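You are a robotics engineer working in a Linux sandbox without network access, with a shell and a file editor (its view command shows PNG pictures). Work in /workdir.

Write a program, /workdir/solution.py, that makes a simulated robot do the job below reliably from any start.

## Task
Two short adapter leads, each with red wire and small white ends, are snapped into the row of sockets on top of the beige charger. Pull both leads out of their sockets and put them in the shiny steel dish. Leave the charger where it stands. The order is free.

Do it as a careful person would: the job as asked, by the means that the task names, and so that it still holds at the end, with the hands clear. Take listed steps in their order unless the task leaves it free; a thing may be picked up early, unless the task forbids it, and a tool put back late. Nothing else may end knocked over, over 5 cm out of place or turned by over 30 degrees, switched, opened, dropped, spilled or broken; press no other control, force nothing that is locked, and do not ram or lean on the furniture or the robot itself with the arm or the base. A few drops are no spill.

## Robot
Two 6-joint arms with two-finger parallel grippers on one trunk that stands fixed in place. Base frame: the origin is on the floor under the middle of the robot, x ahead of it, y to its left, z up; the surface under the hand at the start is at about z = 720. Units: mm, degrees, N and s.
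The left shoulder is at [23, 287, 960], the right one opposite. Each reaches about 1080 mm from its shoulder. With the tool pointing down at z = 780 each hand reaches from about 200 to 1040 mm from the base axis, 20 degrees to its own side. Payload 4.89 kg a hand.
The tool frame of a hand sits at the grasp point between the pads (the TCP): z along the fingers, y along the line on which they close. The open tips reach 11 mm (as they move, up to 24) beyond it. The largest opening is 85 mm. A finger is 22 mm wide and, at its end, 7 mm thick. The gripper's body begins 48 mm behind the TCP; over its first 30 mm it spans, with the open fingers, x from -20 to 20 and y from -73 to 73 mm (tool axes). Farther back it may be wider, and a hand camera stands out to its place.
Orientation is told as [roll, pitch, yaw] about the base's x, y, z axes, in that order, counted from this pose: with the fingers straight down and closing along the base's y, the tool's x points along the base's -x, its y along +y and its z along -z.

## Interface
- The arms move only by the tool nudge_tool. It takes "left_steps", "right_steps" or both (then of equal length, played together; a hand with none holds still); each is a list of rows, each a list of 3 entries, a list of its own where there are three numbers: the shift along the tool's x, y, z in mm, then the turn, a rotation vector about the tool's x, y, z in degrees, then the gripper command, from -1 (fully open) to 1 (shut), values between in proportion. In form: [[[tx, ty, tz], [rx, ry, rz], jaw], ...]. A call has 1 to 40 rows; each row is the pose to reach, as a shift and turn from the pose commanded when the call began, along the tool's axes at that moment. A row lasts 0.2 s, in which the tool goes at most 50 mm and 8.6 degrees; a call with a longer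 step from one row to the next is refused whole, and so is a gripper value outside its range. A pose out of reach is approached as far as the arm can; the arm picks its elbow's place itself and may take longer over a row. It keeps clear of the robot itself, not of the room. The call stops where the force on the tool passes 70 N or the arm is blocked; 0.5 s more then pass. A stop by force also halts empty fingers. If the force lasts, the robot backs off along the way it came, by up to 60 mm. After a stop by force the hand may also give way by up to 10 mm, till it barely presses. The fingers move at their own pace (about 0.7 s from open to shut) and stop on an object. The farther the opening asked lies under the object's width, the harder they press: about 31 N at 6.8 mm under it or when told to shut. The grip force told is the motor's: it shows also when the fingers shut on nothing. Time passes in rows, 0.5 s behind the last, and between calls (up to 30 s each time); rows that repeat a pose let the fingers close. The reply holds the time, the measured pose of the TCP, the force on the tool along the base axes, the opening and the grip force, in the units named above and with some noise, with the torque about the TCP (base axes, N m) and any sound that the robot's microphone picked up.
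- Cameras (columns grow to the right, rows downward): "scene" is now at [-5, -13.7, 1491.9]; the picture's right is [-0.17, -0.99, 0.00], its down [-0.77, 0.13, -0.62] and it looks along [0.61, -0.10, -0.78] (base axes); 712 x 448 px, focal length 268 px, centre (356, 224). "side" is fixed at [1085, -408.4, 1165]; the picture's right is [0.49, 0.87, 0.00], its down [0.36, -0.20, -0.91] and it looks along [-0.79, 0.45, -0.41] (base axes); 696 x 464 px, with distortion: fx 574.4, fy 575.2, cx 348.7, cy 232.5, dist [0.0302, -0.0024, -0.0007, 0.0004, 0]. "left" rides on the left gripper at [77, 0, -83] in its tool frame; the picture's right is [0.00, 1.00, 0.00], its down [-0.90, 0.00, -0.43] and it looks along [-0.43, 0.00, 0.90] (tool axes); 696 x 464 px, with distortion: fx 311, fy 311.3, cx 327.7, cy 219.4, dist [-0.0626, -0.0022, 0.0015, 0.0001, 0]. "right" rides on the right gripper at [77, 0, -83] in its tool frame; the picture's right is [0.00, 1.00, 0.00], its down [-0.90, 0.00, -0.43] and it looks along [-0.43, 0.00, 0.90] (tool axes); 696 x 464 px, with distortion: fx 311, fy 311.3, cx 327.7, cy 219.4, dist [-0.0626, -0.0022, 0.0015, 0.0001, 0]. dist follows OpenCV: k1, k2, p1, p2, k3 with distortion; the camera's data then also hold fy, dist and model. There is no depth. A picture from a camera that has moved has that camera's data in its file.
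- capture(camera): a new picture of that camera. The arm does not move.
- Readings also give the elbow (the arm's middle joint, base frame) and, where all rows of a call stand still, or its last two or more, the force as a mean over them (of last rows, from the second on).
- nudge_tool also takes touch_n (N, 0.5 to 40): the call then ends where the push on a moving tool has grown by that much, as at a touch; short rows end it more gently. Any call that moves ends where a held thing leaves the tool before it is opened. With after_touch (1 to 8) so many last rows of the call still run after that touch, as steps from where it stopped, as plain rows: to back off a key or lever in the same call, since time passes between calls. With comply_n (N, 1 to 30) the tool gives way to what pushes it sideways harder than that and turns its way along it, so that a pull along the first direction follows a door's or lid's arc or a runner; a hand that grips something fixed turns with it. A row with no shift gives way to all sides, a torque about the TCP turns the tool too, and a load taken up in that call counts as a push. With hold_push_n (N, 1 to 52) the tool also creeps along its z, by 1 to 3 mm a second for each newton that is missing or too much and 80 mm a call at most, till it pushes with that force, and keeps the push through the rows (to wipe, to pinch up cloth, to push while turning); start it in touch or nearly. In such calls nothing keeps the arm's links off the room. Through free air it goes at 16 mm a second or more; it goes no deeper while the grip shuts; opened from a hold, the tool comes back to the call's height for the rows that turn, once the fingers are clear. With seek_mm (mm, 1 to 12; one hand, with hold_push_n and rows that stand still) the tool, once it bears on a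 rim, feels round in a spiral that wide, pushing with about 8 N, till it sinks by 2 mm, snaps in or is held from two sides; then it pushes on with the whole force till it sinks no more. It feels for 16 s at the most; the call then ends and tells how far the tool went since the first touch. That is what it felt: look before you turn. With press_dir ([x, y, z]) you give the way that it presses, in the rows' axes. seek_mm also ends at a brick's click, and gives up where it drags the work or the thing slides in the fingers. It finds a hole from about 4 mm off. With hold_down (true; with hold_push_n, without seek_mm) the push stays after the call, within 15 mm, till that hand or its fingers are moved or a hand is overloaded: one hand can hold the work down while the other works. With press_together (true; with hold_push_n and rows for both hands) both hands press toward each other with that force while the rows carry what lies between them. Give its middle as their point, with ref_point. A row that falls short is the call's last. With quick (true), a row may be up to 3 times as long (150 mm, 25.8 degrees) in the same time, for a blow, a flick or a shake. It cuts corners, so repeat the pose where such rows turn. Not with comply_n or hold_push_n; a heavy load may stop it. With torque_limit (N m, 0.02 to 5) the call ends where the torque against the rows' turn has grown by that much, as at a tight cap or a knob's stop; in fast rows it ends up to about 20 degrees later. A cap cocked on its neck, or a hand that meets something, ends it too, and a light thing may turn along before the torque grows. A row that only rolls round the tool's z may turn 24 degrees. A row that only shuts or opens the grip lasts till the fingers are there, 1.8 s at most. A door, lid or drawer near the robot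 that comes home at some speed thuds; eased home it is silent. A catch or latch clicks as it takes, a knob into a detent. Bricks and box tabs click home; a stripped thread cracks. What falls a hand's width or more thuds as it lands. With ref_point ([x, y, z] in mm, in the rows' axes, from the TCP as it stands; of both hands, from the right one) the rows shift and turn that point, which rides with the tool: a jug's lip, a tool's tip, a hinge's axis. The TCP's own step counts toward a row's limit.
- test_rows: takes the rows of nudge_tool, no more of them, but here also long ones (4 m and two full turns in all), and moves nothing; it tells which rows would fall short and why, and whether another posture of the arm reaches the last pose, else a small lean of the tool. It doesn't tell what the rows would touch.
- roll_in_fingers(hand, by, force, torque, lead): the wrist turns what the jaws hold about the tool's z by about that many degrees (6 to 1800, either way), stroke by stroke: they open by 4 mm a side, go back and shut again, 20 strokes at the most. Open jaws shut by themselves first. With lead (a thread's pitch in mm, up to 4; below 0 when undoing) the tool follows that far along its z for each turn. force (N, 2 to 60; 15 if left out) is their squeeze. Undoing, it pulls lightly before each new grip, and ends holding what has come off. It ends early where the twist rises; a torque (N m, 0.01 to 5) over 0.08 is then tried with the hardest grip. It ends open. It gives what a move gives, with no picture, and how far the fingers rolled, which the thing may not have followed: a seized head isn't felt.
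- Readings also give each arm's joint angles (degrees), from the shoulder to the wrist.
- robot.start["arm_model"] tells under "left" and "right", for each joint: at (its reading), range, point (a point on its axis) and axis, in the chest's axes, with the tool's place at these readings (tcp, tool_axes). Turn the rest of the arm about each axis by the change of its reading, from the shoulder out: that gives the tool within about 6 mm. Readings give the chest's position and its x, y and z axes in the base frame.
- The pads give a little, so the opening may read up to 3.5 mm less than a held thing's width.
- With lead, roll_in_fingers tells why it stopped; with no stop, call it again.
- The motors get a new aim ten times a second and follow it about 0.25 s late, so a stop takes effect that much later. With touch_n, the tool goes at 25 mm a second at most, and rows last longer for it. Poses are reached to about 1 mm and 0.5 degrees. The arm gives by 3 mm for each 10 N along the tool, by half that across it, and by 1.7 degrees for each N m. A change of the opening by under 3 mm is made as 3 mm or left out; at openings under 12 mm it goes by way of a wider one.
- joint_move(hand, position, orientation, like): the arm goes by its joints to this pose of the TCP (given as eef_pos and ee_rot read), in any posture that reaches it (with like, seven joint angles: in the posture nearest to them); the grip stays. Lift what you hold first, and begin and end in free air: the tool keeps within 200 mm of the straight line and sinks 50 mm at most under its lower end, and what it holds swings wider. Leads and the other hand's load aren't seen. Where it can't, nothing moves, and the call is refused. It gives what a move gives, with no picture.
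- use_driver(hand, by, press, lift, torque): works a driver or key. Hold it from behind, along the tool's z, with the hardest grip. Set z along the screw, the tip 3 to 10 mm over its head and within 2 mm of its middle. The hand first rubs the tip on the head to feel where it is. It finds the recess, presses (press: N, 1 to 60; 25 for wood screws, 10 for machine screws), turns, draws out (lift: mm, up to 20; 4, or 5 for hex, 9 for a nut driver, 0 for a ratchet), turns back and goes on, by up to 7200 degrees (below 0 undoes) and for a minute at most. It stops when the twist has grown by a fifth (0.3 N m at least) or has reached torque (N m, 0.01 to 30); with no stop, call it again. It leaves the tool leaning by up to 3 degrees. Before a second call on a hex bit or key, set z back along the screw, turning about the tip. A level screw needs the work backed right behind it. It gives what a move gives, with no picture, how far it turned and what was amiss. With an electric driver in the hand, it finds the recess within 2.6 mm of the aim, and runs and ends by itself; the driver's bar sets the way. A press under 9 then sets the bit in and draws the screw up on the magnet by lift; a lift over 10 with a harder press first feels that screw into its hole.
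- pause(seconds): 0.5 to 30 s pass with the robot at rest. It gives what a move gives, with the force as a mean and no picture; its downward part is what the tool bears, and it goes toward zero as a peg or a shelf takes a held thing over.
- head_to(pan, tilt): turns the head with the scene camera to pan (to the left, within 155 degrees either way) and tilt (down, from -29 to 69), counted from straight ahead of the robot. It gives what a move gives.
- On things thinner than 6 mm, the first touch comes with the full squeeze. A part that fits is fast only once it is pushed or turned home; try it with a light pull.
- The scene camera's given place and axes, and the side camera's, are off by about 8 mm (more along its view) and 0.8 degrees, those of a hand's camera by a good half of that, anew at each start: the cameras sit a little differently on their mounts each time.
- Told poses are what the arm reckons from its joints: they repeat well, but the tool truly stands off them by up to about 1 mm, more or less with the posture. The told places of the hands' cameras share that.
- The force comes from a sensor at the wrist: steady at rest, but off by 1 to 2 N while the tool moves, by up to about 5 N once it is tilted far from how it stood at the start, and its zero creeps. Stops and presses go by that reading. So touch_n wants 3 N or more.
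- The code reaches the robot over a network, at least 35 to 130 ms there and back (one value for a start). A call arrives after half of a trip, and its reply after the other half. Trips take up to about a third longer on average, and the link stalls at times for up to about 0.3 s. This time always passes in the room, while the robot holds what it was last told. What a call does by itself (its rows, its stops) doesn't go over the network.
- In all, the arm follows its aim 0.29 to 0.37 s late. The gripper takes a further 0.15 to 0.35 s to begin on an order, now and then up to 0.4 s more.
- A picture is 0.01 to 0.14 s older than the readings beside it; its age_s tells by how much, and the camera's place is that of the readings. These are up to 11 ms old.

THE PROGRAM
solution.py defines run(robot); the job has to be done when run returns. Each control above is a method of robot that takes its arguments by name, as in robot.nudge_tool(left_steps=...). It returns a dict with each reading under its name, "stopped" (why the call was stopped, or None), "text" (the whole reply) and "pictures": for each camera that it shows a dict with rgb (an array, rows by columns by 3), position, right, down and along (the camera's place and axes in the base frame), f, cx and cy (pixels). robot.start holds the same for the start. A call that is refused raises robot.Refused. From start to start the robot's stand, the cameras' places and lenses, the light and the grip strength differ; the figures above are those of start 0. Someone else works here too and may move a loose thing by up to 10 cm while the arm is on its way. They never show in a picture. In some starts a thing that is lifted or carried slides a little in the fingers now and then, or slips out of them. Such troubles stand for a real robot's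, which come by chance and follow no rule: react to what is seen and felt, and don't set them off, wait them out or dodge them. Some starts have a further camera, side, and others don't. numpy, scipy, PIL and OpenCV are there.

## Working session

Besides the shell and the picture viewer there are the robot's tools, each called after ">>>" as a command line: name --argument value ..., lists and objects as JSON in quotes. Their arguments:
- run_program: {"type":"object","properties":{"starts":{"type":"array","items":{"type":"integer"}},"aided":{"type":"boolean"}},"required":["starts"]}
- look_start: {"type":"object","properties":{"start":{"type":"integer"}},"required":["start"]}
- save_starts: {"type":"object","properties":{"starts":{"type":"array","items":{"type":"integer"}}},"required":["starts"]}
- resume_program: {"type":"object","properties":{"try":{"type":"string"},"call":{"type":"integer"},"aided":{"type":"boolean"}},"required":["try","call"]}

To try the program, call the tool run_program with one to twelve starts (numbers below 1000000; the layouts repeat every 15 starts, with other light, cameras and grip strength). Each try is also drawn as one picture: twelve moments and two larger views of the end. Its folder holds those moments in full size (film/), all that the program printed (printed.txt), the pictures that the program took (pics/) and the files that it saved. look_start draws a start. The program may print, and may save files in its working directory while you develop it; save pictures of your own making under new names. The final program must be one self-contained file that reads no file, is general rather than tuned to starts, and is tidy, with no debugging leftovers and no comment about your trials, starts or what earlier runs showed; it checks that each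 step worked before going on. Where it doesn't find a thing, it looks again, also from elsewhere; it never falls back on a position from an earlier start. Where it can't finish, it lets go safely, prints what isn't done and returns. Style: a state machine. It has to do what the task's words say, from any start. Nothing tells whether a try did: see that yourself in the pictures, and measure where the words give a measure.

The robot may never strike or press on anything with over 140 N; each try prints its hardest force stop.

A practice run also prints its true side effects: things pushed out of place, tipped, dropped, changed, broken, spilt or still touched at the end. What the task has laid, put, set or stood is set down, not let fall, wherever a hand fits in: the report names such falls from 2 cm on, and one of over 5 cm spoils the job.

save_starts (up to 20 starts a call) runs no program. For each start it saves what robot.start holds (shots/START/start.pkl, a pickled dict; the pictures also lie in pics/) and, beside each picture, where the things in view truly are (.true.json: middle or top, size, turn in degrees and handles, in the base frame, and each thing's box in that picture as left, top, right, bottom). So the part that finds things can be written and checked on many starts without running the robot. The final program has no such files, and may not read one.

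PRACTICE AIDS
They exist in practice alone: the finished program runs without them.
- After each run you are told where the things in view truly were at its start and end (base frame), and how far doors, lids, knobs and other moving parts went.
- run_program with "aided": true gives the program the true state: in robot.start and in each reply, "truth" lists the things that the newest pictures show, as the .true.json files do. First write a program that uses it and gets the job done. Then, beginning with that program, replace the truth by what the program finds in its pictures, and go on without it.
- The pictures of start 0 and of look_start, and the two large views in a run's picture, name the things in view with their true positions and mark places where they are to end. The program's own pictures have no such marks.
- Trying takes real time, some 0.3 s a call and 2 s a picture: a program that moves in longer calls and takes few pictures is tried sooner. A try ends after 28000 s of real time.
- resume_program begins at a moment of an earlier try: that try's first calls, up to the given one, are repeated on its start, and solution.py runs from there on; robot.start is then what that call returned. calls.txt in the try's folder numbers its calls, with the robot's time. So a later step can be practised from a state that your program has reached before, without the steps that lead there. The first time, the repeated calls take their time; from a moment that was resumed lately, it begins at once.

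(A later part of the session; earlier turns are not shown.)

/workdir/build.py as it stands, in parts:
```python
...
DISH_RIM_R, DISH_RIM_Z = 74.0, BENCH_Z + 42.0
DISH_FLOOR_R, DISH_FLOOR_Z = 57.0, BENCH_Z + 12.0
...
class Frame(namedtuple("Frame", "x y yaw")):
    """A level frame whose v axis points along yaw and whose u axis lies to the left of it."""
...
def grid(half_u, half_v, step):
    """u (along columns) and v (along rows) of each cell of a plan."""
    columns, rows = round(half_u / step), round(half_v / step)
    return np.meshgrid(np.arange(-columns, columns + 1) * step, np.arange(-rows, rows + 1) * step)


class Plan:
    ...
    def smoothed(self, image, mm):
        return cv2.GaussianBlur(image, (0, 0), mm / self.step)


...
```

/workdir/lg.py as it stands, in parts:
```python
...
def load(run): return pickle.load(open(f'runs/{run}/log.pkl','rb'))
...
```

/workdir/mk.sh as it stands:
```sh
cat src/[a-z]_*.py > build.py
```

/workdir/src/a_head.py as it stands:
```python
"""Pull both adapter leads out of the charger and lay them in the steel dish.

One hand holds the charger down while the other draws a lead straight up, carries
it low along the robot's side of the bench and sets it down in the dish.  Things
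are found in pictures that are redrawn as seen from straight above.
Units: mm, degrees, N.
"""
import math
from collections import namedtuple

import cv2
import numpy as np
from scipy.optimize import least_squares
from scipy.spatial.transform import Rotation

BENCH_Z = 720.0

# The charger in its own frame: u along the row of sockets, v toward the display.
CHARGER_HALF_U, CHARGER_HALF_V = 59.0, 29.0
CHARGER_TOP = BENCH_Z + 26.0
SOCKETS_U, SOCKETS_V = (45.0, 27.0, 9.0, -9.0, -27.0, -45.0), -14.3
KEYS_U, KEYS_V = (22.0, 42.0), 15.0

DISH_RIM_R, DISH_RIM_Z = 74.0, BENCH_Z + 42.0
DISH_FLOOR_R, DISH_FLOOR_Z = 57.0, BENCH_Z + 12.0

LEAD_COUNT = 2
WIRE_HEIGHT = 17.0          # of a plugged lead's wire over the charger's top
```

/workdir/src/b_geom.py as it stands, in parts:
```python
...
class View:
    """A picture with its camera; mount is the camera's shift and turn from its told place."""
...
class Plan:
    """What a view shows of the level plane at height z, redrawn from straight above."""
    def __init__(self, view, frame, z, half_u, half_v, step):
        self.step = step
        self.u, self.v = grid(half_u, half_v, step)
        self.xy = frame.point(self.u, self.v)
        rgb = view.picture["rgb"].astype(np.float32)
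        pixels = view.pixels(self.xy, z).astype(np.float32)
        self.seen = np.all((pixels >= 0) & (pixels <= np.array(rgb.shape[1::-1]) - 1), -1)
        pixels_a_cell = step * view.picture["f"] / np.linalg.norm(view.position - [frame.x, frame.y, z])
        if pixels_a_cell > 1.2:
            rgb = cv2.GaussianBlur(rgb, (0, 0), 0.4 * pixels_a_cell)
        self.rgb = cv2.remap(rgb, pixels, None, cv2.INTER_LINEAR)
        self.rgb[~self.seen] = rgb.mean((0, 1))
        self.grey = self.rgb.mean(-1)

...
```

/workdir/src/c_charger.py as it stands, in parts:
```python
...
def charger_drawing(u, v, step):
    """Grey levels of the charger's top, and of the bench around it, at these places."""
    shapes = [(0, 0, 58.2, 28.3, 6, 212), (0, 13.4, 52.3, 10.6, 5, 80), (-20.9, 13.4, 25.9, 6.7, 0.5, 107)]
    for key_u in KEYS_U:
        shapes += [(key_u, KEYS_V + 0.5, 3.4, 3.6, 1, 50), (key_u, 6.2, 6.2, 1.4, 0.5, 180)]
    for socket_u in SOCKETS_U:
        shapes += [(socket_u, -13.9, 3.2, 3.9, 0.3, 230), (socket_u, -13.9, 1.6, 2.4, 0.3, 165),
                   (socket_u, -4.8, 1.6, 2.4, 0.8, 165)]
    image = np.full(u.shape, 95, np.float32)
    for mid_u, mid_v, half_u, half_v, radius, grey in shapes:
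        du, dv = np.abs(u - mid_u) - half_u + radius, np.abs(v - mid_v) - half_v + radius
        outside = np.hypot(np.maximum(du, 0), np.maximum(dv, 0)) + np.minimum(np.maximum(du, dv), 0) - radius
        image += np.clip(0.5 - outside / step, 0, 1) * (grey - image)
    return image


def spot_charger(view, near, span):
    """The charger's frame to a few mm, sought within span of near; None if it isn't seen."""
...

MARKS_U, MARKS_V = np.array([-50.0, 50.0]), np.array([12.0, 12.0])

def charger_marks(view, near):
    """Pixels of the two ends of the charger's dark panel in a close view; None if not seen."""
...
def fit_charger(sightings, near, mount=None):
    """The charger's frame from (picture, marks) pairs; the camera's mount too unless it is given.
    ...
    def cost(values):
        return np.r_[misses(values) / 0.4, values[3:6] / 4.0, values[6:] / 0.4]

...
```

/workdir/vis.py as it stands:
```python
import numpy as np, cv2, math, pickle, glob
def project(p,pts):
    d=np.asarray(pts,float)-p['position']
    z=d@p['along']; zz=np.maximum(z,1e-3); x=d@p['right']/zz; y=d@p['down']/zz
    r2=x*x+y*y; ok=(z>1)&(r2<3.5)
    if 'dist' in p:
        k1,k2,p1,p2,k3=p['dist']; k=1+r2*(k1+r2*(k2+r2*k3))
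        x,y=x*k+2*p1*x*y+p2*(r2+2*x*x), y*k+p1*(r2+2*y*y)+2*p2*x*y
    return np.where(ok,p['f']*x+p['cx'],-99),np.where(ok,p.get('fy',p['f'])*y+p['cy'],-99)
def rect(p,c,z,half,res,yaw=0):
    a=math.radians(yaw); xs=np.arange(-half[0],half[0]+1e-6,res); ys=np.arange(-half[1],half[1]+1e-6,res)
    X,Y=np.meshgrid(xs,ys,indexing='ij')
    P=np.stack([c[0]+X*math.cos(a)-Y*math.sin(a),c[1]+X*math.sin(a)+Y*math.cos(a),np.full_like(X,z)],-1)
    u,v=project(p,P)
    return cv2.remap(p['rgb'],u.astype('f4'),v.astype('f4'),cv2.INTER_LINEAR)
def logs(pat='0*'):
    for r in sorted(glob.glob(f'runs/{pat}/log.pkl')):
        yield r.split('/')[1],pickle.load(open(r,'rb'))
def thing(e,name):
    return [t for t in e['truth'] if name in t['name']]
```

```bash
cd /workdir && python - <<'E'
import re
s=open('src/c_charger.py').read()
s=s.replace("""[(0, 0, 58.2, 28.3, 6, 212), (0, 13.4, 52.3, 10.6, 5, 80), (-20.9, 13.4, 25.9, 6.7, 0.5, 107)]""","""[(0, -0.8, 58.2, 28.3, 6, 212), (0, 12.6, 52.3, 10.6, 5, 80), (-20.9, 12.6, 25.9, 6.7, 0.5, 107)]""")
s=s.replace("(key_u, KEYS_V + 0.5, 3.4, 3.6, 1, 50), (key_u, 6.2,","(key_u, KEYS_V, 3.4, 3.6, 1, 50), (key_u, 5.4,")
s=s.replace("socket_u, -13.9,","socket_u, SOCKETS_V,").replace("socket_u, -4.8","socket_u, -5.6")
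s=s.replace("values[3:6] / 4.0, values[6:] / 0.4]","values[3:] / MOUNT_DOUBT[:len(values) - 3]]")
s=s.replace("MARKS_U, MARKS_V =","MOUNT_DOUBT = np.array([3.0, 3.0, 7.0, 0.4, 0.4, 0.4])\nMARKS_U, MARKS_V =")
open('src/c_charger.py','w').write(s)
s=open('src/a_head.py').read().replace("-14.3","-14.7"); open('src/a_head.py','w').write(s)
s=open('src/b_geom.py').read()
s=s.replace("""        rgb = view.picture["rgb"].astype(np.float32)
""","""        rgb = view.picture["rgb"].astype(np.float32)
        cast = np.median((rgb + 8) / (rgb.mean(-1, keepdims=True) + 8), (0, 1))
        rgb /= cast
""")
s+='''
    def redness(self):
        red, green, blue = np.moveaxis(self.rgb + 20, -1, 0)
        return np.log(red / np.maximum(green, blue))
'''
open('src/b_geom.py','w').write(s)
E
sh mk.sh; cat > t3.py <<'E'
import pickle,time,json,numpy as np
from build import *
from vis import logs,thing
np.set_printoptions(precision=1,suppress=True,linewidth=200)
errs=[];ims=[];cal={}
for name,L in logs('0*'):
    for cam in ('left','right'):
        E=[e for e in L[1:] if e['cam']==cam and e['tag'] in('high','cal-50','cal50','cal0')]
        if len(E)<4: continue
        ch=thing(E[0],'beige')[0]; c=np.array(ch['centre'][:2])
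        S=[];sc=[];mount=np.zeros(6)
        for e in E:
            m=charger_marks(View(e['pic'],mount),c+[5,-8]); sc.append((round(spot_charger.score,2),round(charger_marks.score,2)))
            if m is not None: S.append((e['pic'],m)); f,mount,miss=fit_charger(S,[*c,0])
        err=np.array(f)-[*c,ch['yaw']+90]; errs.append(err); cal[name,cam]=(f,mount)
        print(name,cam,err,mount,round(miss,2),sc)
        p=Plan(View(E[-1]['pic'],mount),f,CHARGER_TOP+17,62,36,.25); r=p.redness()
        ims.append(np.vstack([p.rgb[:130,:,::-1],np.repeat(np.clip(r[:130]*300,0,255)[...,None],3,2)]))
print(np.mean(errs,0),np.std(errs,0)); pickle.dump(cal,open('v/cal.pkl','wb'))
cv2.imwrite('v/a.png',np.vstack([np.hstack(ims[i:i+3]) for i in range(0,18,3)]))
E
python t3.py
```

```text
007_start1 left [-0.6  0.8 -0.1] [ 1.   0.5  2.7 -0.5  0.4  0.1] 0.28 [(0.91, 0.98), (0.86, 0.97), (0.82, 0.95), (0.88, 0.97)]
007_start1 right [-0.4  1.1  0.1] [-2.7 -1.6  4.6 -0.4  0.  -0. ] 0.27 [(0.95, 0.98), (0.91, 0.97), (0.89, 0.95), (0.93, 0.97)]
008_start2 left [-0.9 -1.2  0.1] [-4.1 -0.5  8.2 -0.5  0.2  0. ] 0.24 [(0.88, 0.97), (0.86, 0.95), (0.82, 0.95), (0.87, 0.96)]
008_start2 right [ 0.1 -1.  -0. ] [-1.1 -1.2  2.7  0.1  0.  -0. ] 0.11 [(0.93, 0.97), (0.89, 0.96), (0.88, 0.95), (0.91, 0.96)]
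008_start3 left [-0.4 -0.8  0.2] [-2.3  1.5  5.6 -0.2  0.4  0.1] 0.36 [(0.9, 0.97), (0.87, 0.96), (0.8, 0.94), (0.87, 0.95)]
008_start4 left [-0.2  0.   0.2] [-1.8 -0.5  8.2  0.4  0.3  0. ] 0.29 [(0.88, 0.98), (0.87, 0.96), (0.8, 0.94), (0.87, 0.96)]
008_start4 right [-0.2  0.2  0.2] [ 0.3 -2.6  5.4 -0.2  0.   0. ] 0.54 [(0.93, 0.98), (0.9, 0.96), (0.87, 0.93), (0.91, 0.97)]
008_start5 left [1.7 0.5 0.3] [-0.9 -0.1  3.2 -0.2  0.1 -0. ] 0.36 [(0.92, 0.97), (0.86, 0.96), (0.82, 0.94), (0.89, 0.96)]
008_start5 right [ 0.6  1.3 -0.6] [-5.3  1.2 -6.4  0.2  0.4  0.1] 0.34 [(0.95, 0.98), (0.93, 0.97), (0.88, 0.95), (0.93, 0.97)]
008_start6 left [ 0.7  0.2 -0.5] [ 1.   6.5  1.2 -0.3  0.3  0. ] 0.41 [(0.93, 0.96), (0.88, 0.95), (0.83, 0.93), (0.89, 0.95)]
008_start6 right [-0.2  0.2  0. ] [-4.9 -1.8 -4.4 -0.3  0.   0. ] 0.24 [(0.93, 0.97), (0.92, 0.96), (0.85, 0.93), (0.9, 0.96)]
008_start7 left [ 0.9  0.1 -0.3] [ 0.  -1.9 -1.8 -0.2  0.4  0.1] 0.34 [(0.92, 0.97), (0.89, 0.96), (0.8, 0.92), (0.89, 0.96)]
008_start7 right [ 0.6  1.6 -0.1] [ 3.5 -2.9  5.3 -0.   0.7  0.1] 0.36 [(0.92, 0.96), (0.9, 0.96), (0.86, 0.92), (0.92, 0.95)]
008_start8 left [ 0.  -1.6 -0.5] [-1.8 -1.5  3.8  0.2  0.4  0.1] 0.23 [(0.9, 0.97), (0.87, 0.96), (0.81, 0.94), (0.87, 0.96)]
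008_start8 right [-0.1 -0.8  0.1] [-2.3 -1.  14.2 -0.2  0.1  0.1] 0.24 [(0.83, 0.98), (0.91, 0.97), (0.88, 0.94), (0.91, 0.96)]
008_start9 left [-0.9  0.2  0.1] [ 0.4 -0.5  9.2 -0.1  0.1 -0. ] 0.48 [(0.87, 0.97), (0.86, 0.95), (0.82, 0.93), (0.86, 0.95)]
010_start3 left [-0.5 -0.5  0.2] [-2.1  2.1  5.6  0.   0.4  0.1] 0.29 [(0.91, 0.97), (0.87, 0.96), (0.82, 0.94), (0.87, 0.96)]
010_start3 right [-0.   0.5 -0.4] [-4.5 -4.7  6.4 -0.1  0.2  0. ] 0.29 [(0.91, 0.97), (0.9, 0.97), (0.86, 0.93), (0.9, 0.96)]
010_start5 left [1.7 0.6 0.2] [-0.9 -0.2  3.2 -0.2  0.1  0. ] 0.27 [(0.92, 0.97), (0.86, 0.96), (0.83, 0.94), (0.89, 0.96)]
010_start9 left [-1.   0.2  0.1] [ 0.4 -0.6  9.2 -0.1  0.1 -0. ] 0.34 [(0.87, 0.96), (0.86, 0.95), (0.83, 0.94), (0.87, 0.95)]
010_start9 right [-0.4 -0.3  0.3] [ 2.6 -5.2  5.8 -0.1  0.3 -0. ] 0.32 [(0.91, 0.97), (0.9, 0.96), (0.89, 0.95), (0.91, 0.95)]
[ 0.   0.1 -0. ] [0.8 0.8 0.3][ WARN:0@107.180] global loadsave.cpp:1063 imwrite_ Unsupported depth image for selected encoder is fallbacked to CV_8U.
```

View /workdir/v/a.png

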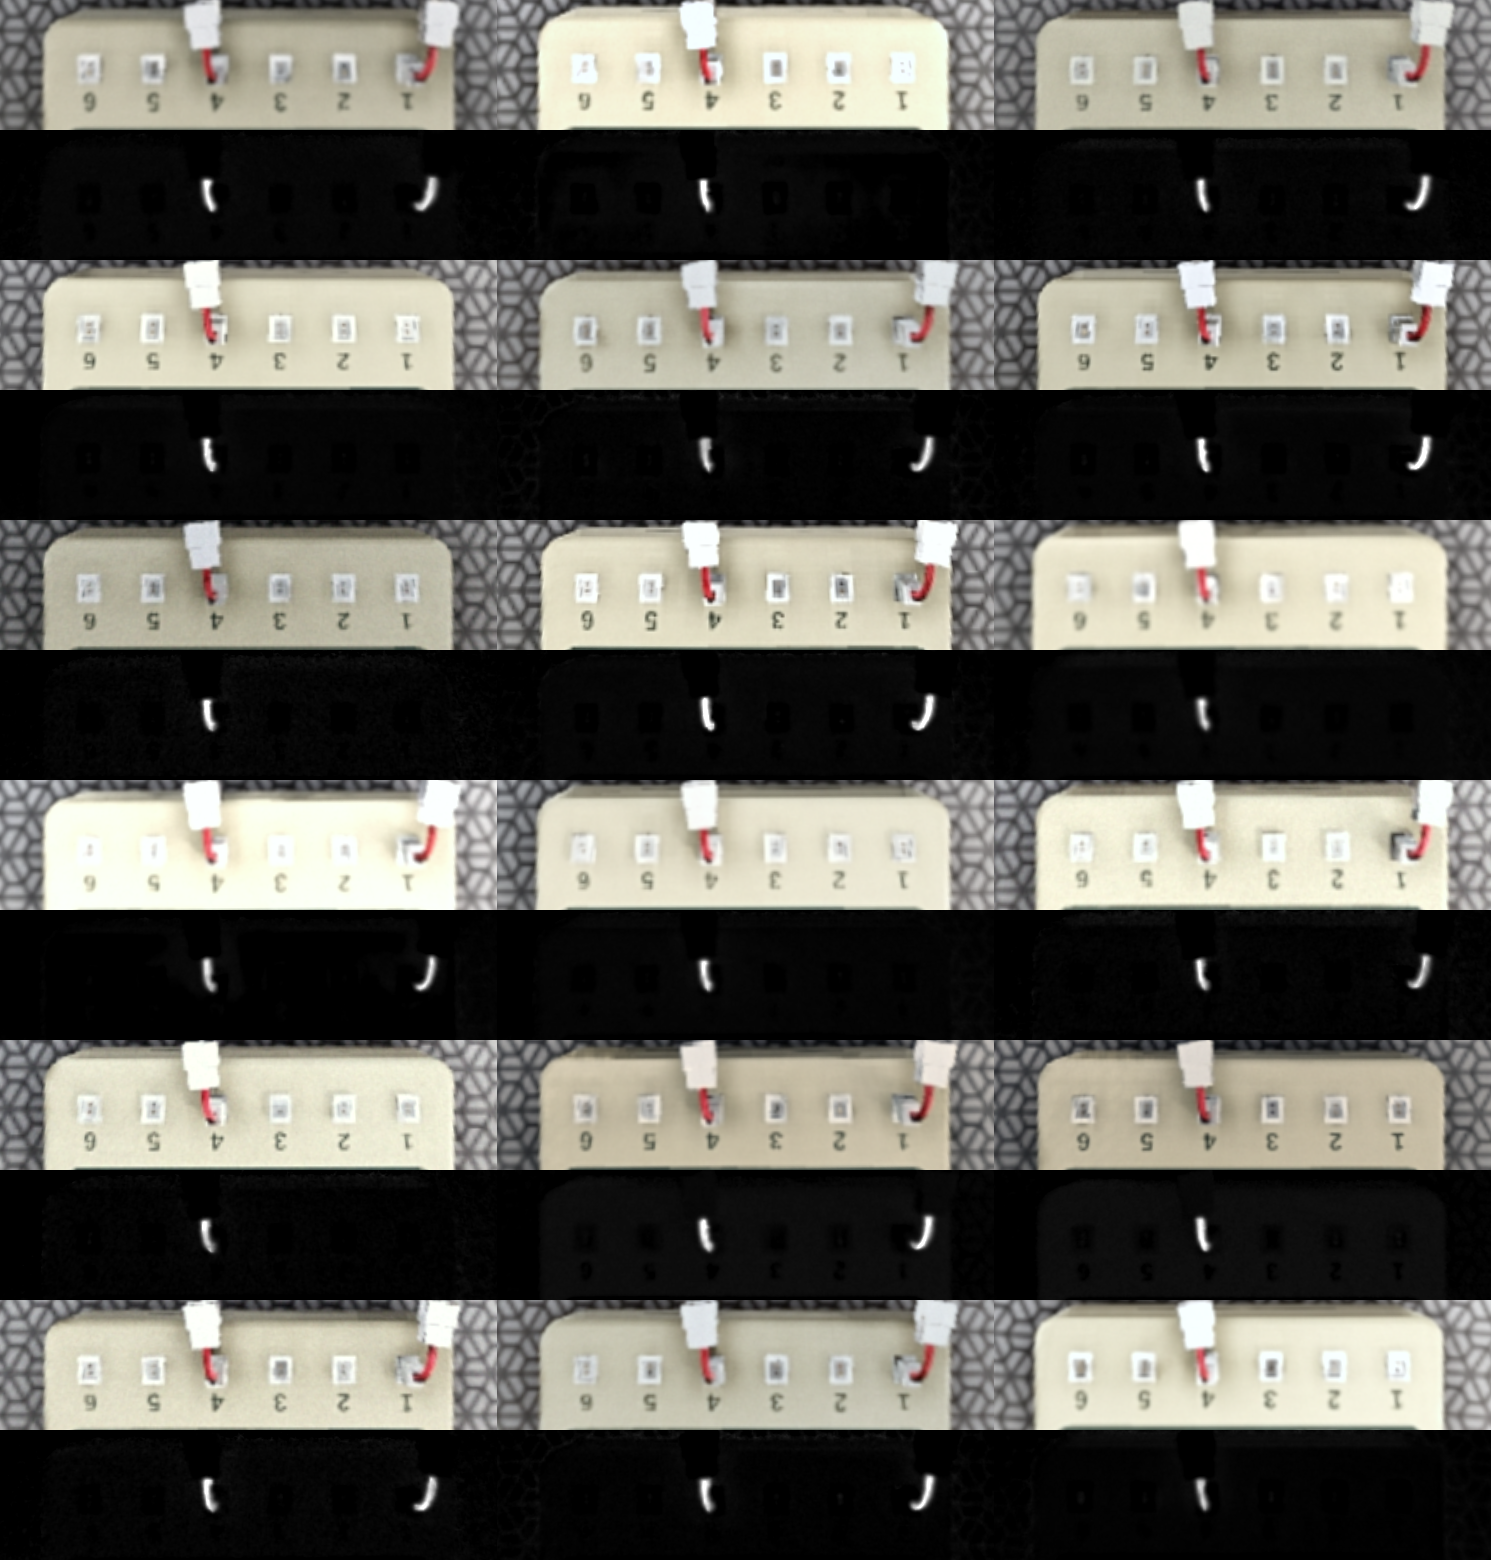

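```bash
cd /workdir && cat > src/d_dish.py <<'E'


# ---------------------------------------------------------------- the dish

def ring_evidence(plan, radius):
    """For each cell, how much of a circle of this radius round it runs along an edge (0 to 1)."""
    level = plan.smoothed(np.log(plan.grey + 20), 1.0 * plan.step)
    along_u, along_v = cv2.Sobel(level, -1, 1, 0) / 8, cv2.Sobel(level, -1, 0, 1) / 8
    strength = along_u ** 2 + along_v ** 2 + 0.01 ** 2
    u, v = grid(radius + 6, radius + 6, plan.step)
    angle = np.arctan2(v, u)
    ring = np.exp(-0.5 * ((np.hypot(u, v) - radius) / 2.0) ** 2)
    ring /= ring.sum()
    return (cv2.filter2D((along_u ** 2 - along_v ** 2) / strength, -1, ring * np.cos(2 * angle))
            + cv2.filter2D(2 * along_u * along_v / strength, -1, ring * np.sin(2 * angle)))


def spot_dish(view, near, span):
    """The middle of the steel dish, sought within span of near; None if it isn't seen."""
    step, frame, half = 1.5, Frame(*near, 0), span + DISH_RIM_R + 8
    rim = Plan(view, frame, DISH_RIM_Z, half, half, step)
    floor = Plan(view, frame, DISH_FLOOR_Z, half, half, step)
    a=ring_evidence(rim, DISH_RIM_R); b=ring_evidence(floor, DISH_FLOOR_R)
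    return rim,floor,a,b
E
sh mk.sh; cat > t4.py <<'E'
import pickle,time,json,numpy as np
from build import *
from vis import logs,thing
np.set_printoptions(precision=2,suppress=True,linewidth=200)
cal=pickle.load(open('v/cal.pkl','rb')); ims=[]
def one(tag,view,c,show):
    rim,fl,a,b=spot_dish(view,c,200)
    d=np.linalg.norm(rim.xy-c,axis=-1); s=a+b
    i=np.unravel_index(np.argmax(np.where(d<40,s,-9)),s.shape); j=np.unravel_index(np.argmax(np.where(d>50,s,-9)),s.shape)
    def col(i):
        m=np.linalg.norm(fl.xy-fl.xy[i],axis=-1)<50; c=np.median(fl.rgb[m],0); return np.array([np.log(c[0]/c[2]),c.mean()/np.median(fl.grey)])
    print(tag,rim.xy[i]-c,np.array([a[i],b[i]]),col(i),'| other',rim.xy[j]-c,np.array([a[j],b[j]]),col(j))
    if show: ims.append(np.vstack([rim.rgb[:,:,::-1],np.clip(np.dstack([a,b,a])*400,0,255)]))
for s in range(20):
    d=pickle.load(open(f'shots/{s}/start.pkl','rb'))
    tr=json.load(open(f'shots/{s}/pics/000_scene.true.json'))['things']
    c=np.array([t for t in tr if t['name'].startswith('steel')][0]['centre'][:2])
    one(f'scene{s}',View(d['pictures']['scene']),c,s<4)
n=0
for name,L in logs('0*'):
    for e in L[1:]:
        if e['tag'] in('after','low','stopped2') and thing(e,'steel'):
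            n+=1
            one(name+e['tag'],View(e['pic'],cal.get((name,e['cam']),(0,np.zeros(6)))[1]),np.array(thing(e,'steel')[0]['centre'][:2]),n<5)
cv2.imwrite('v/a.png',np.vstack([np.hstack(ims[i:i+4]) for i in range(0,8,4)]).clip(0,255).astype('u1'))
E
python t4.py
```

```text
scene0 [-18.   10.5] [0.63 0.47] [0.18 1.97] | other [138.  -40.5] [0.45 0.44] [-0.26  0.41]
scene1 [-6.  0.] [0.66 0.57] [0.15 1.56] | other [169.5 -54. ] [0.39 0.61] [-0.22  0.6 ]
scene2 [27.  6.] [0.6  0.53] [0.09 1.48] | other [208.5 -55.5] [0.35 0.62] [-0.24  0.68]
scene3 [15.  -4.5] [0.59 0.6 ] [0.14 1.35] | other [184.5 -61.5] [0.68 0.3 ] [-0.17  0.54]
scene4 [-4.5  9. ] [0.58 0.52] [0.15 1.53] | other [172.5 -46.5] [0.43 0.66] [-0.21  0.63]
scene5 [-3.  3.] [0.65 0.47] [0.13 1.45] | other [160.5 -55.5] [0.62 0.45] [-0.2   0.59]
scene6 [-4.5 -7.5] [0.65 0.58] [0.12 1.1 ] | other [169.5 -63. ] [0.4 0.6] [-0.24  0.59]
scene7 [10.5  6. ] [0.68 0.51] [0.14 1.35] | other [175.5 -45. ] [0.59 0.43] [-0.24  0.54]
scene8 [30. 12.] [0.59 0.45] [0.11 1.28] | other [198.  -43.5] [0.49 0.26] [-0.3   0.58]
scene9 [-15.  -6.] [0.6  0.51] [0.11 1.32] | other [160.5 -61.5] [0.38 0.49] [-0.2   0.67]
scene10 [-13.5   6. ] [0.66 0.54] [0.14 1.43] | other [163.5 -55.5] [0.32 0.6 ] [-0.22  0.66]
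scene11 [10.5  3. ] [0.63 0.58] [0.14 1.37] | other [190.5 -55.5] [0.35 0.63] [-0.2   0.65]
scene12 [ 6. -6.] [0.65 0.46] [0.1 1.7] | other [172.5 -58.5] [0.56 0.35] [-0.28  0.64]
scene13 [ 3. 24.] [0.67 0.53] [0.11 1.43] | other [178.5 -30. ] [0.28 0.63] [-0.29  0.65]
scene14 [-4.5  9. ] [0.69 0.5 ] [0.16 1.46] | other [171.  -49.5] [0.33 0.71] [-0.2   0.64]
scene15 [ 16.5 -18. ] [0.64 0.51] [0.14 1.27] | other [186. -72.] [0.69 0.43] [-0.26  0.62]
scene16 [-16.5   7.5] [0.66 0.58] [0.14 1.56] | other [136.5 -43.5] [0.34 0.5 ] [-0.22  0.65]
scene17 [18.  6.] [0.63 0.53] [0.13 1.31] | other [187.5 -49.5] [0.72 0.31] [-0.19  0.68]
scene18 [16.5  6. ] [0.55 0.54] [0.15 1.4 ] | other [184.5 -49.5] [0.61 0.36] [-0.28  0.52]
scene19 [24. -6.] [0.69 0.54] [0.13 1.31] | other [202.5 -60. ] [0.37 0.45] [-0.28  0.63]
007_start1low [-1.5  1.5] [0.38 0.5 ] [0.09 1.22] | other [28.5 76.5] [0.17 0.23] [0.08 1.13]
007_start1after [-1.5  1.5] [0.74 0.79] [0.15 1.35] | other [169.5 -52.5] [0.58 0.48] [-0.22  0.67]
007_start1low [-6.  0.] [0.22 0.43] [0.08 1.08] | other [75.   4.5] [0.19 0.24] [0.05 0.27]
007_start1after [-1.5  0. ] [0.73 0.78] [0.15 1.37] | other [172.5 -51. ] [0.59 0.38] [-0.18  0.65]
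008_start2low [-6.  0.] [0.2  0.41] [0.04 1.21] | other [ 37.5 168. ] [0.13 0.29] [0.01 2.18]
008_start2after [-4.5  0. ] [0.6  0.43] [0.06 1.58] | other [172.5 -54. ] [0.61 0.4 ] [-0.23  0.65]
008_start2low [-6.  0.] [0.23 0.48] [0.04 1.08] | other [  6. 162.] [0.14 0.34] [0.05 1.94]
008_start2after [-3.  0.] [0.66 0.48] [0.05 1.55] | other [174.  -55.5] [0.59 0.42] [-0.21  0.65]
008_start3stopped2 [ 4.5 39. ] [0.21 0.2 ] [0.14 0.27] | other [ 10.5 145.5] [0.24 0.23] [0.14 0.25]
008_start4low [-3.  0.] [0.34 0.56] [0.1  1.08] | other [105.    4.5] [0.17 0.3 ] [0.01 0.27]
008_start4after [-1.5  0. ] [0.78 0.78] [0.15 1.18] | other [175.5 -54. ] [0.65 0.4 ] [-0.21  0.56]
008_start4low [-4.5  0. ] [0.24 0.46] [0.09 1.08] | other [  0. 156.] [0.11 0.33] [0.01 2.27]
008_start4after [-1.5  0. ] [0.77 0.75] [0.14 1.2 ] | other [175.5 -54. ] [0.6  0.47] [-0.22  0.6 ]
008_start5low [0.  1.5] [0.38 0.54] [0.11 1.13] | other [45. 45.] [0.11 0.33] [0.11 1.02]
008_start5after [0. 0.] [0.76 0.8 ] [0.15 1.24] | other [178.5 -51. ] [0.47 0.47] [-0.21  0.68]
008_start5low [-4.5  0. ] [0.16 0.37] [0.12 1.03] | other [ 0.  76.5] [0.24 0.28] [0.12 0.94]
008_start5after [-1.5  1.5] [0.76 0.78] [0.15 1.24] | other [175.5 -54. ] [0.2  0.63] [-0.2   0.64]
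008_start6low [-1.5  0. ] [0.32 0.57] [0.09 0.86] | other [133.5  -3. ] [0.17 0.32] [-0.01  0.27]
008_start6after [-1.5  0. ] [0.69 0.67] [0.13 0.93] | other [177. -54.] [0.42 0.56] [-0.23  0.6 ]
008_start6low [-3.  0.] [0.24 0.42] [0.1  0.82] | other [  3. 165.] [0.2  0.36] [-0.03  2.41]
008_start6after [-3.  0.] [0.63 0.68] [0.13 0.94] | other [168. -57.] [0.34 0.54] [-0.21  0.58]
008_start7low [-1.5  0. ] [0.37 0.52] [0.12 1.06] | other [ 33.  163.5] [0.18 0.34] [0.   2.61]
008_start7after [0. 0.] [0.69 0.8 ] [0.14 1.23] | other [177.  -55.5] [0.43 0.5 ] [-0.21  0.54]
008_start7low [-3.   1.5] [0.24 0.41] [0.08 1.06] | other [  1.5 147. ] [0.19 0.3 ] [0.03 2.35]
008_start7after [-1.5  1.5] [0.65 0.79] [0.13 1.22] | other [177. -54.] [0.64 0.47] [-0.24  0.54]
008_start8low [-3.  -1.5] [0.41 0.4 ] [0.06 1.05] | other [ 34.5 153. ] [0.25 0.25] [0.1  2.45]
008_start8after [-3.  -1.5] [0.66 0.48] [0.09 1.28] | other [175.5 -57. ] [0.62 0.42] [-0.3   0.54]
008_start8low [-3.  0.] [0.33 0.46] [0.06 0.95] | other [  6.  166.5] [0.15 0.3 ] [0.13 2.53]
008_start8after [-3.  0.] [0.59 0.52] [0.09 1.29] | other [175.5 -54. ] [0.69 0.45] [-0.31  0.52]
008_start9stopped2 [-3.  9.] [0.32 0.3 ] [0.02 1.  ] | other [ -6.  157.5] [0.23 0.27] [0.01 0.26]
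010_start3low [-3.  0.] [0.35 0.53] [0.11 1.05] | other [ 19.5 159. ] [0.23 0.22] [-0.02  2.16]
010_start3after [-1.5  0. ] [0.75 0.77] [0.14 1.21] | other [169.5 -52.5] [0.59 0.44] [-0.17  0.64]
010_start3low [-6.  0.] [0.26 0.41] [0.12 0.89] | other [69.   4.5] [0.15 0.29] [0.12 0.23]
010_start3after [-1.5  0. ] [0.75 0.78] [0.14 1.22] | other [175.5 -55.5] [0.61 0.44] [-0.18  0.58]
010_start5stopped2 [0. 0.] [0.56 0.78] [0.13 1.52] | other [ 60. 234.] [0.35 0.33] [0.03 2.05]
010_start9low [-7.5  1.5] [0.19 0.43] [0.07 1.07] | other [108.    1.5] [0.17 0.31] [-0.04  0.24]
010_start9after [-3.   1.5] [0.66 0.53] [0.07 1.43] | other [175.5 -52.5] [0.63 0.49] [-0.22  0.59]
010_start9stopped2 [-3.  0.] [0.32 0.53] [0.01 0.93] | other [ -3. 216.] [0.19 0.36] [0.08 1.89]
```

View /workdir/v/a.png

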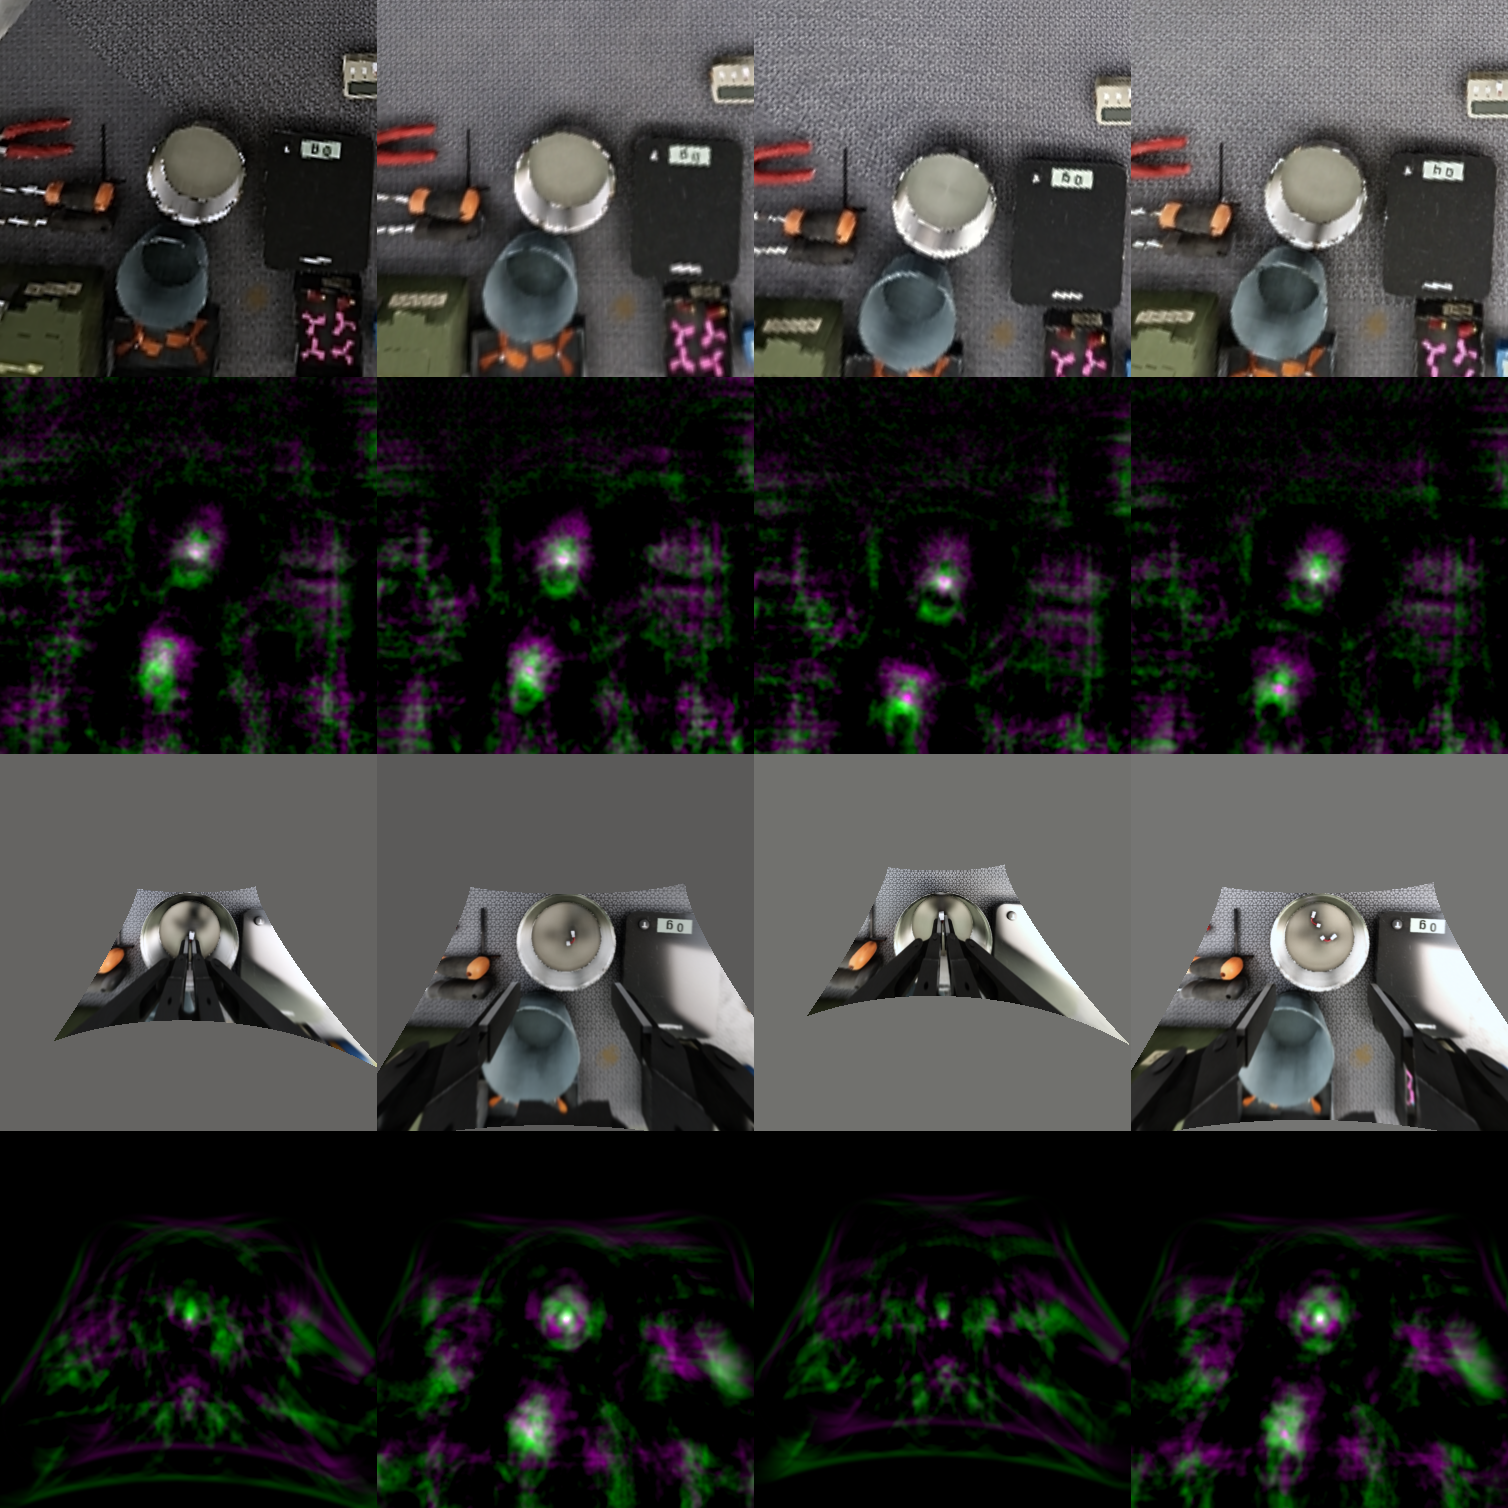

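```bash
cd /workdir && python - <<'E'
import json,glob
for s in (0,1,2):
    T={}
    for s2 in range(20):
        tr=json.load(open(f'shots/{s2}/pics/000_scene.true.json'))['things']
        d=[t for t in tr if t['name'].startswith('steel')][0]['centre']
        if d[:2]!={0:[555,-235],1:[605,-135],2:[605,-185]}[s]: continue
        for f in glob.glob(f'shots/{s2}/pics/*.true.json'):
            for t in json.load(open(f))['things']:
                if 'size' in t: T[t['name']]=t
    print('layout',s)
    for t in T.values():
        if t['centre'][0]<820 and (s==0 or t.get('foot_top_z',[0,0])[1]>790): print('  ',t['name'],t['centre'],t['size'],t.get('yaw'),t.get('foot_top_z'))
import pickle
for s in range(20):
    d=pickle.load(open(f'shots/{s}/start.pkl','rb')); print(s,d['left_eef_pos'],d['left_ee_rot'],d['right_eef_pos'],d['head pan, tilt'])
E
```

```text
layout 0
   red adapter lead [396.0, 97.0, 756.0] [9.0, 24.0, 16.0] -90.0 [748.0, 764.0]
   steel parts dish [555.0, -235.0, 741.0] [150.0, 146.0, 42.0] -90.0 [720.0, 762.0]
   grey wash bowl [713.0, -285.0, 747.0] [140.0, 136.0, 53.0] -90.0 [720.0, 773.0]
   purple flight battery [551.0, 132.0, 733.0] [96.0, 35.0, 27.0] -4.0 [720.0, 747.0]
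   orange flight battery [551.0, 198.0, 733.0] [96.0, 35.0, 27.0] 1.0 [720.0, 747.0]
   green flight battery [551.0, 262.0, 733.0] [82.0, 35.0, 27.0] -2.0 [720.0, 747.0]
   beige six-port charger [420.0, 50.0, 733.0] [118.0, 58.0, 26.0] -90.0 [720.0, 746.0]
   hex key [550.0, -380.0, 722.0] [95.0, 36.0, 5.0] 0.0 [720.0, 725.0]
   kitchen scale [620.0, -50.0, 729.0] [170.0, 220.0, 18.0] -93.0 [720.0, 738.0]
   orange battery plug [694.0, 201.0, 724.0] [16.0, 8.0, 18.0] -102.0 [720.0, 728.0]
   purple battery plug [693.0, 122.0, 724.0] [16.0, 8.0, 18.0] -107.0 [720.0, 728.0]
   green battery plug [687.0, 258.0, 724.0] [16.0, 8.0, 18.0] -105.0 [720.0, 728.0]
   cross screwdriver [605.0, -480.0, 735.0] [204.0, 34.0, 31.0] -92.0 [720.0, 751.0]
   nut driver [650.0, -485.0, 735.0] [229.0, 34.0, 30.0] -87.0 [720.0, 750.0]
layout 1
layout 2
0 [540.7, 146.3, 993.8] [-0.1, 0.1, 0.0] [663.2, -264.2, 988.8] [-9.6, 51.5]
1 [666.7, 412.3, 1074.1] [0.0, 0.0, 0.0] [603.2, -224.1, 1025.4] [16.9, 44.0]
2 [574.1, 289.8, 1067.5] [-0.1, 0.0, 0.0] [625.0, -252.0, 1074.8] [-26.8, 44.8]
3 [531.6, 177.9, 1046.5] [0.0, 0.0, 0.0] [589.3, -239.2, 1018.5] [-14.9, 56.7]
4 [566.5, 381.6, 1009.1] [0.0, -0.1, 0.0] [637.9, -170.9, 1042.9] [-4.1, 58.8]
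5 [535.6, 260.9, 1026.4] [0.0, 0.0, 0.0] [646.4, -178.5, 1011.5] [-3.5, 61.5]
6 [537.9, 158.3, 1007.5] [0.0, 0.0, 0.0] [664.1, -355.4, 1044.2] [-24.0, 46.2]
7 [663.2, 382.3, 997.9] [0.0, 0.0, 0.0] [579.2, -220.6, 1030.6] [7.6, 49.9]
8 [644.3, 315.6, 1069.1] [-0.1, -0.1, 0.0] [516.0, -218.7, 1010.7] [-22.3, 63.5]
9 [542.0, 263.2, 991.8] [0.0, 0.0, 0.0] [525.6, -194.9, 1076.5] [-17.1, 52.9]
10 [663.9, 243.1, 1015.0] [0.0, 0.0, 0.0] [570.6, -233.4, 1000.7] [7.5, 54.9]
11 [651.5, 364.0, 1017.0] [0.0, 0.0, -0.1] [550.8, -103.2, 1007.7] [-7.4, 59.2]
12 [690.6, 300.2, 995.0] [0.0, 0.0, 0.0] [641.2, -197.9, 1004.6] [2.1, 43.0]
13 [700.1, 364.1, 979.4] [0.1, 0.0, 0.0] [708.6, -336.7, 1011.5] [-21.0, 47.4]
14 [561.6, 200.7, 1054.5] [0.0, 0.0, 0.0] [535.6, -164.2, 1051.0] [14.5, 58.8]
15 [665.2, 169.2, 1003.6] [0.0, 0.0, 0.0] [666.7, -362.7, 1008.9] [-3.2, 64.1]
16 [526.2, 364.4, 1020.3] [0.1, 0.0, 0.0] [545.1, -130.1, 1044.3] [-6.3, 59.2]
17 [521.0, 207.3, 999.9] [0.0, 0.0, 0.0] [538.7, -153.9, 1064.8] [-12.3, 58.2]
18 [623.4, 229.0, 1047.9] [0.0, 0.0, 0.0] [628.6, -390.5, 1053.0] [-32.7, 63.9]
19 [611.3, 357.5, 1050.6] [0.0, 0.0, -0.1] [553.1, -93.4, 988.5] [3.6, 47.7]
```

```bash
cd /workdir && cat > t5.py <<'E'
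import pickle,time,json,numpy as np
from build import *
from vis import logs,thing
np.set_printoptions(precision=2,suppress=True,linewidth=200)
cal=pickle.load(open('v/cal.pkl','rb')); ims=[]
def add(view,c,z):
    p=Plan(view,Frame(c[0],c[1],0),z,26,26,.25); r=p.redness(); w=p.smoothed(p.rgb.min(-1),.8); 
    ims.append(np.vstack([p.rgb[:,:,::-1],np.dstack([np.clip((w/np.median(w)-1)*400,0,255)]*2+[np.clip(r*400,0,255)])]))
for name,L in logs('0*'):
    for e in L[1:]:
        if e['tag'] in('after','stopped2'):
            for l in thing(e,'adapter'):
                if l['centre'][2]<745 and len(ims)<24 and (e['tag']=='stopped2' or e['cam']=='left' or len(ims)%3==0): add(View(e['pic'],cal.get((name,e['cam']),(0,np.zeros(6)))[1]),l['centre'],l['centre'][2])
for name,L in list(logs('008*'))[:2]:
    e=L[1]; c=np.array(thing(e,'beige')[0]['centre'])
    for dy in (62,130): add(View(e['pic'],cal[name,'left'][1]),c+[190,dy,0],730)
while len(ims)%7: ims.append(ims[0]*0)
cv2.imwrite('v/a.png',np.vstack([np.hstack(ims[i:i+7]) for i in range(0,len(ims),7)]).clip(0,255).astype('u1'))
# dish radii
for name,L in list(logs('008*'))[:5]:
    for e in L[1:]:
        if e['tag']=='after':
            v=View(e['pic'],cal[name,e['cam']][1]); c=np.array(thing(e,'steel')[0]['centre'][:2]); out=[]
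            for z,rs in ((762,range(70,78)),(732,range(52,62))):
                p=Plan(v,Frame(*c,0),z,95,95,.75); b=[]
                for r in rs:
                    a=ring_evidence(p,r); i=np.unravel_index(a.argmax(),a.shape); b.append((a[i],r,p.xy[i]-c))
                out.append(max(b,key=lambda t:t[0]))
            print(out)
E
python t5.py
```

```text
[(np.float32(0.67488885), 72, array([ 0.75, -0.75])), (np.float32(0.5016664), 61, array([-3.  ,  0.75]))]
[(np.float32(0.67138577), 72, array([1.5, 0. ])), (np.float32(0.53724015), 61, array([-2.25, -0.75]))]
[(np.float32(0.67509234), 72, array([0.75, 0.75])), (np.float32(0.7794348), 59, array([-1.5,  0. ]))]
[(np.float32(0.6671444), 72, array([1.5, 0. ])), (np.float32(0.755779), 60, array([-2.25,  0.  ]))]
[(np.float32(0.66570795), 72, array([3. , 1.5])), (np.float32(0.7786109), 59, array([0.75, 0.75]))]
[(np.float32(0.6571455), 72, array([2.25, 0.75])), (np.float32(0.7520782), 59, array([-0.75,  1.5 ]))]
[(np.float32(0.6273457), 72, array([2.25, 0.75])), (np.float32(0.7311735), 60, array([-0.75, -0.75]))]
[(np.float32(0.63665986), 72, array([1.5 , 0.75])), (np.float32(0.73738295), 60, array([-3.,  0.]))]
```

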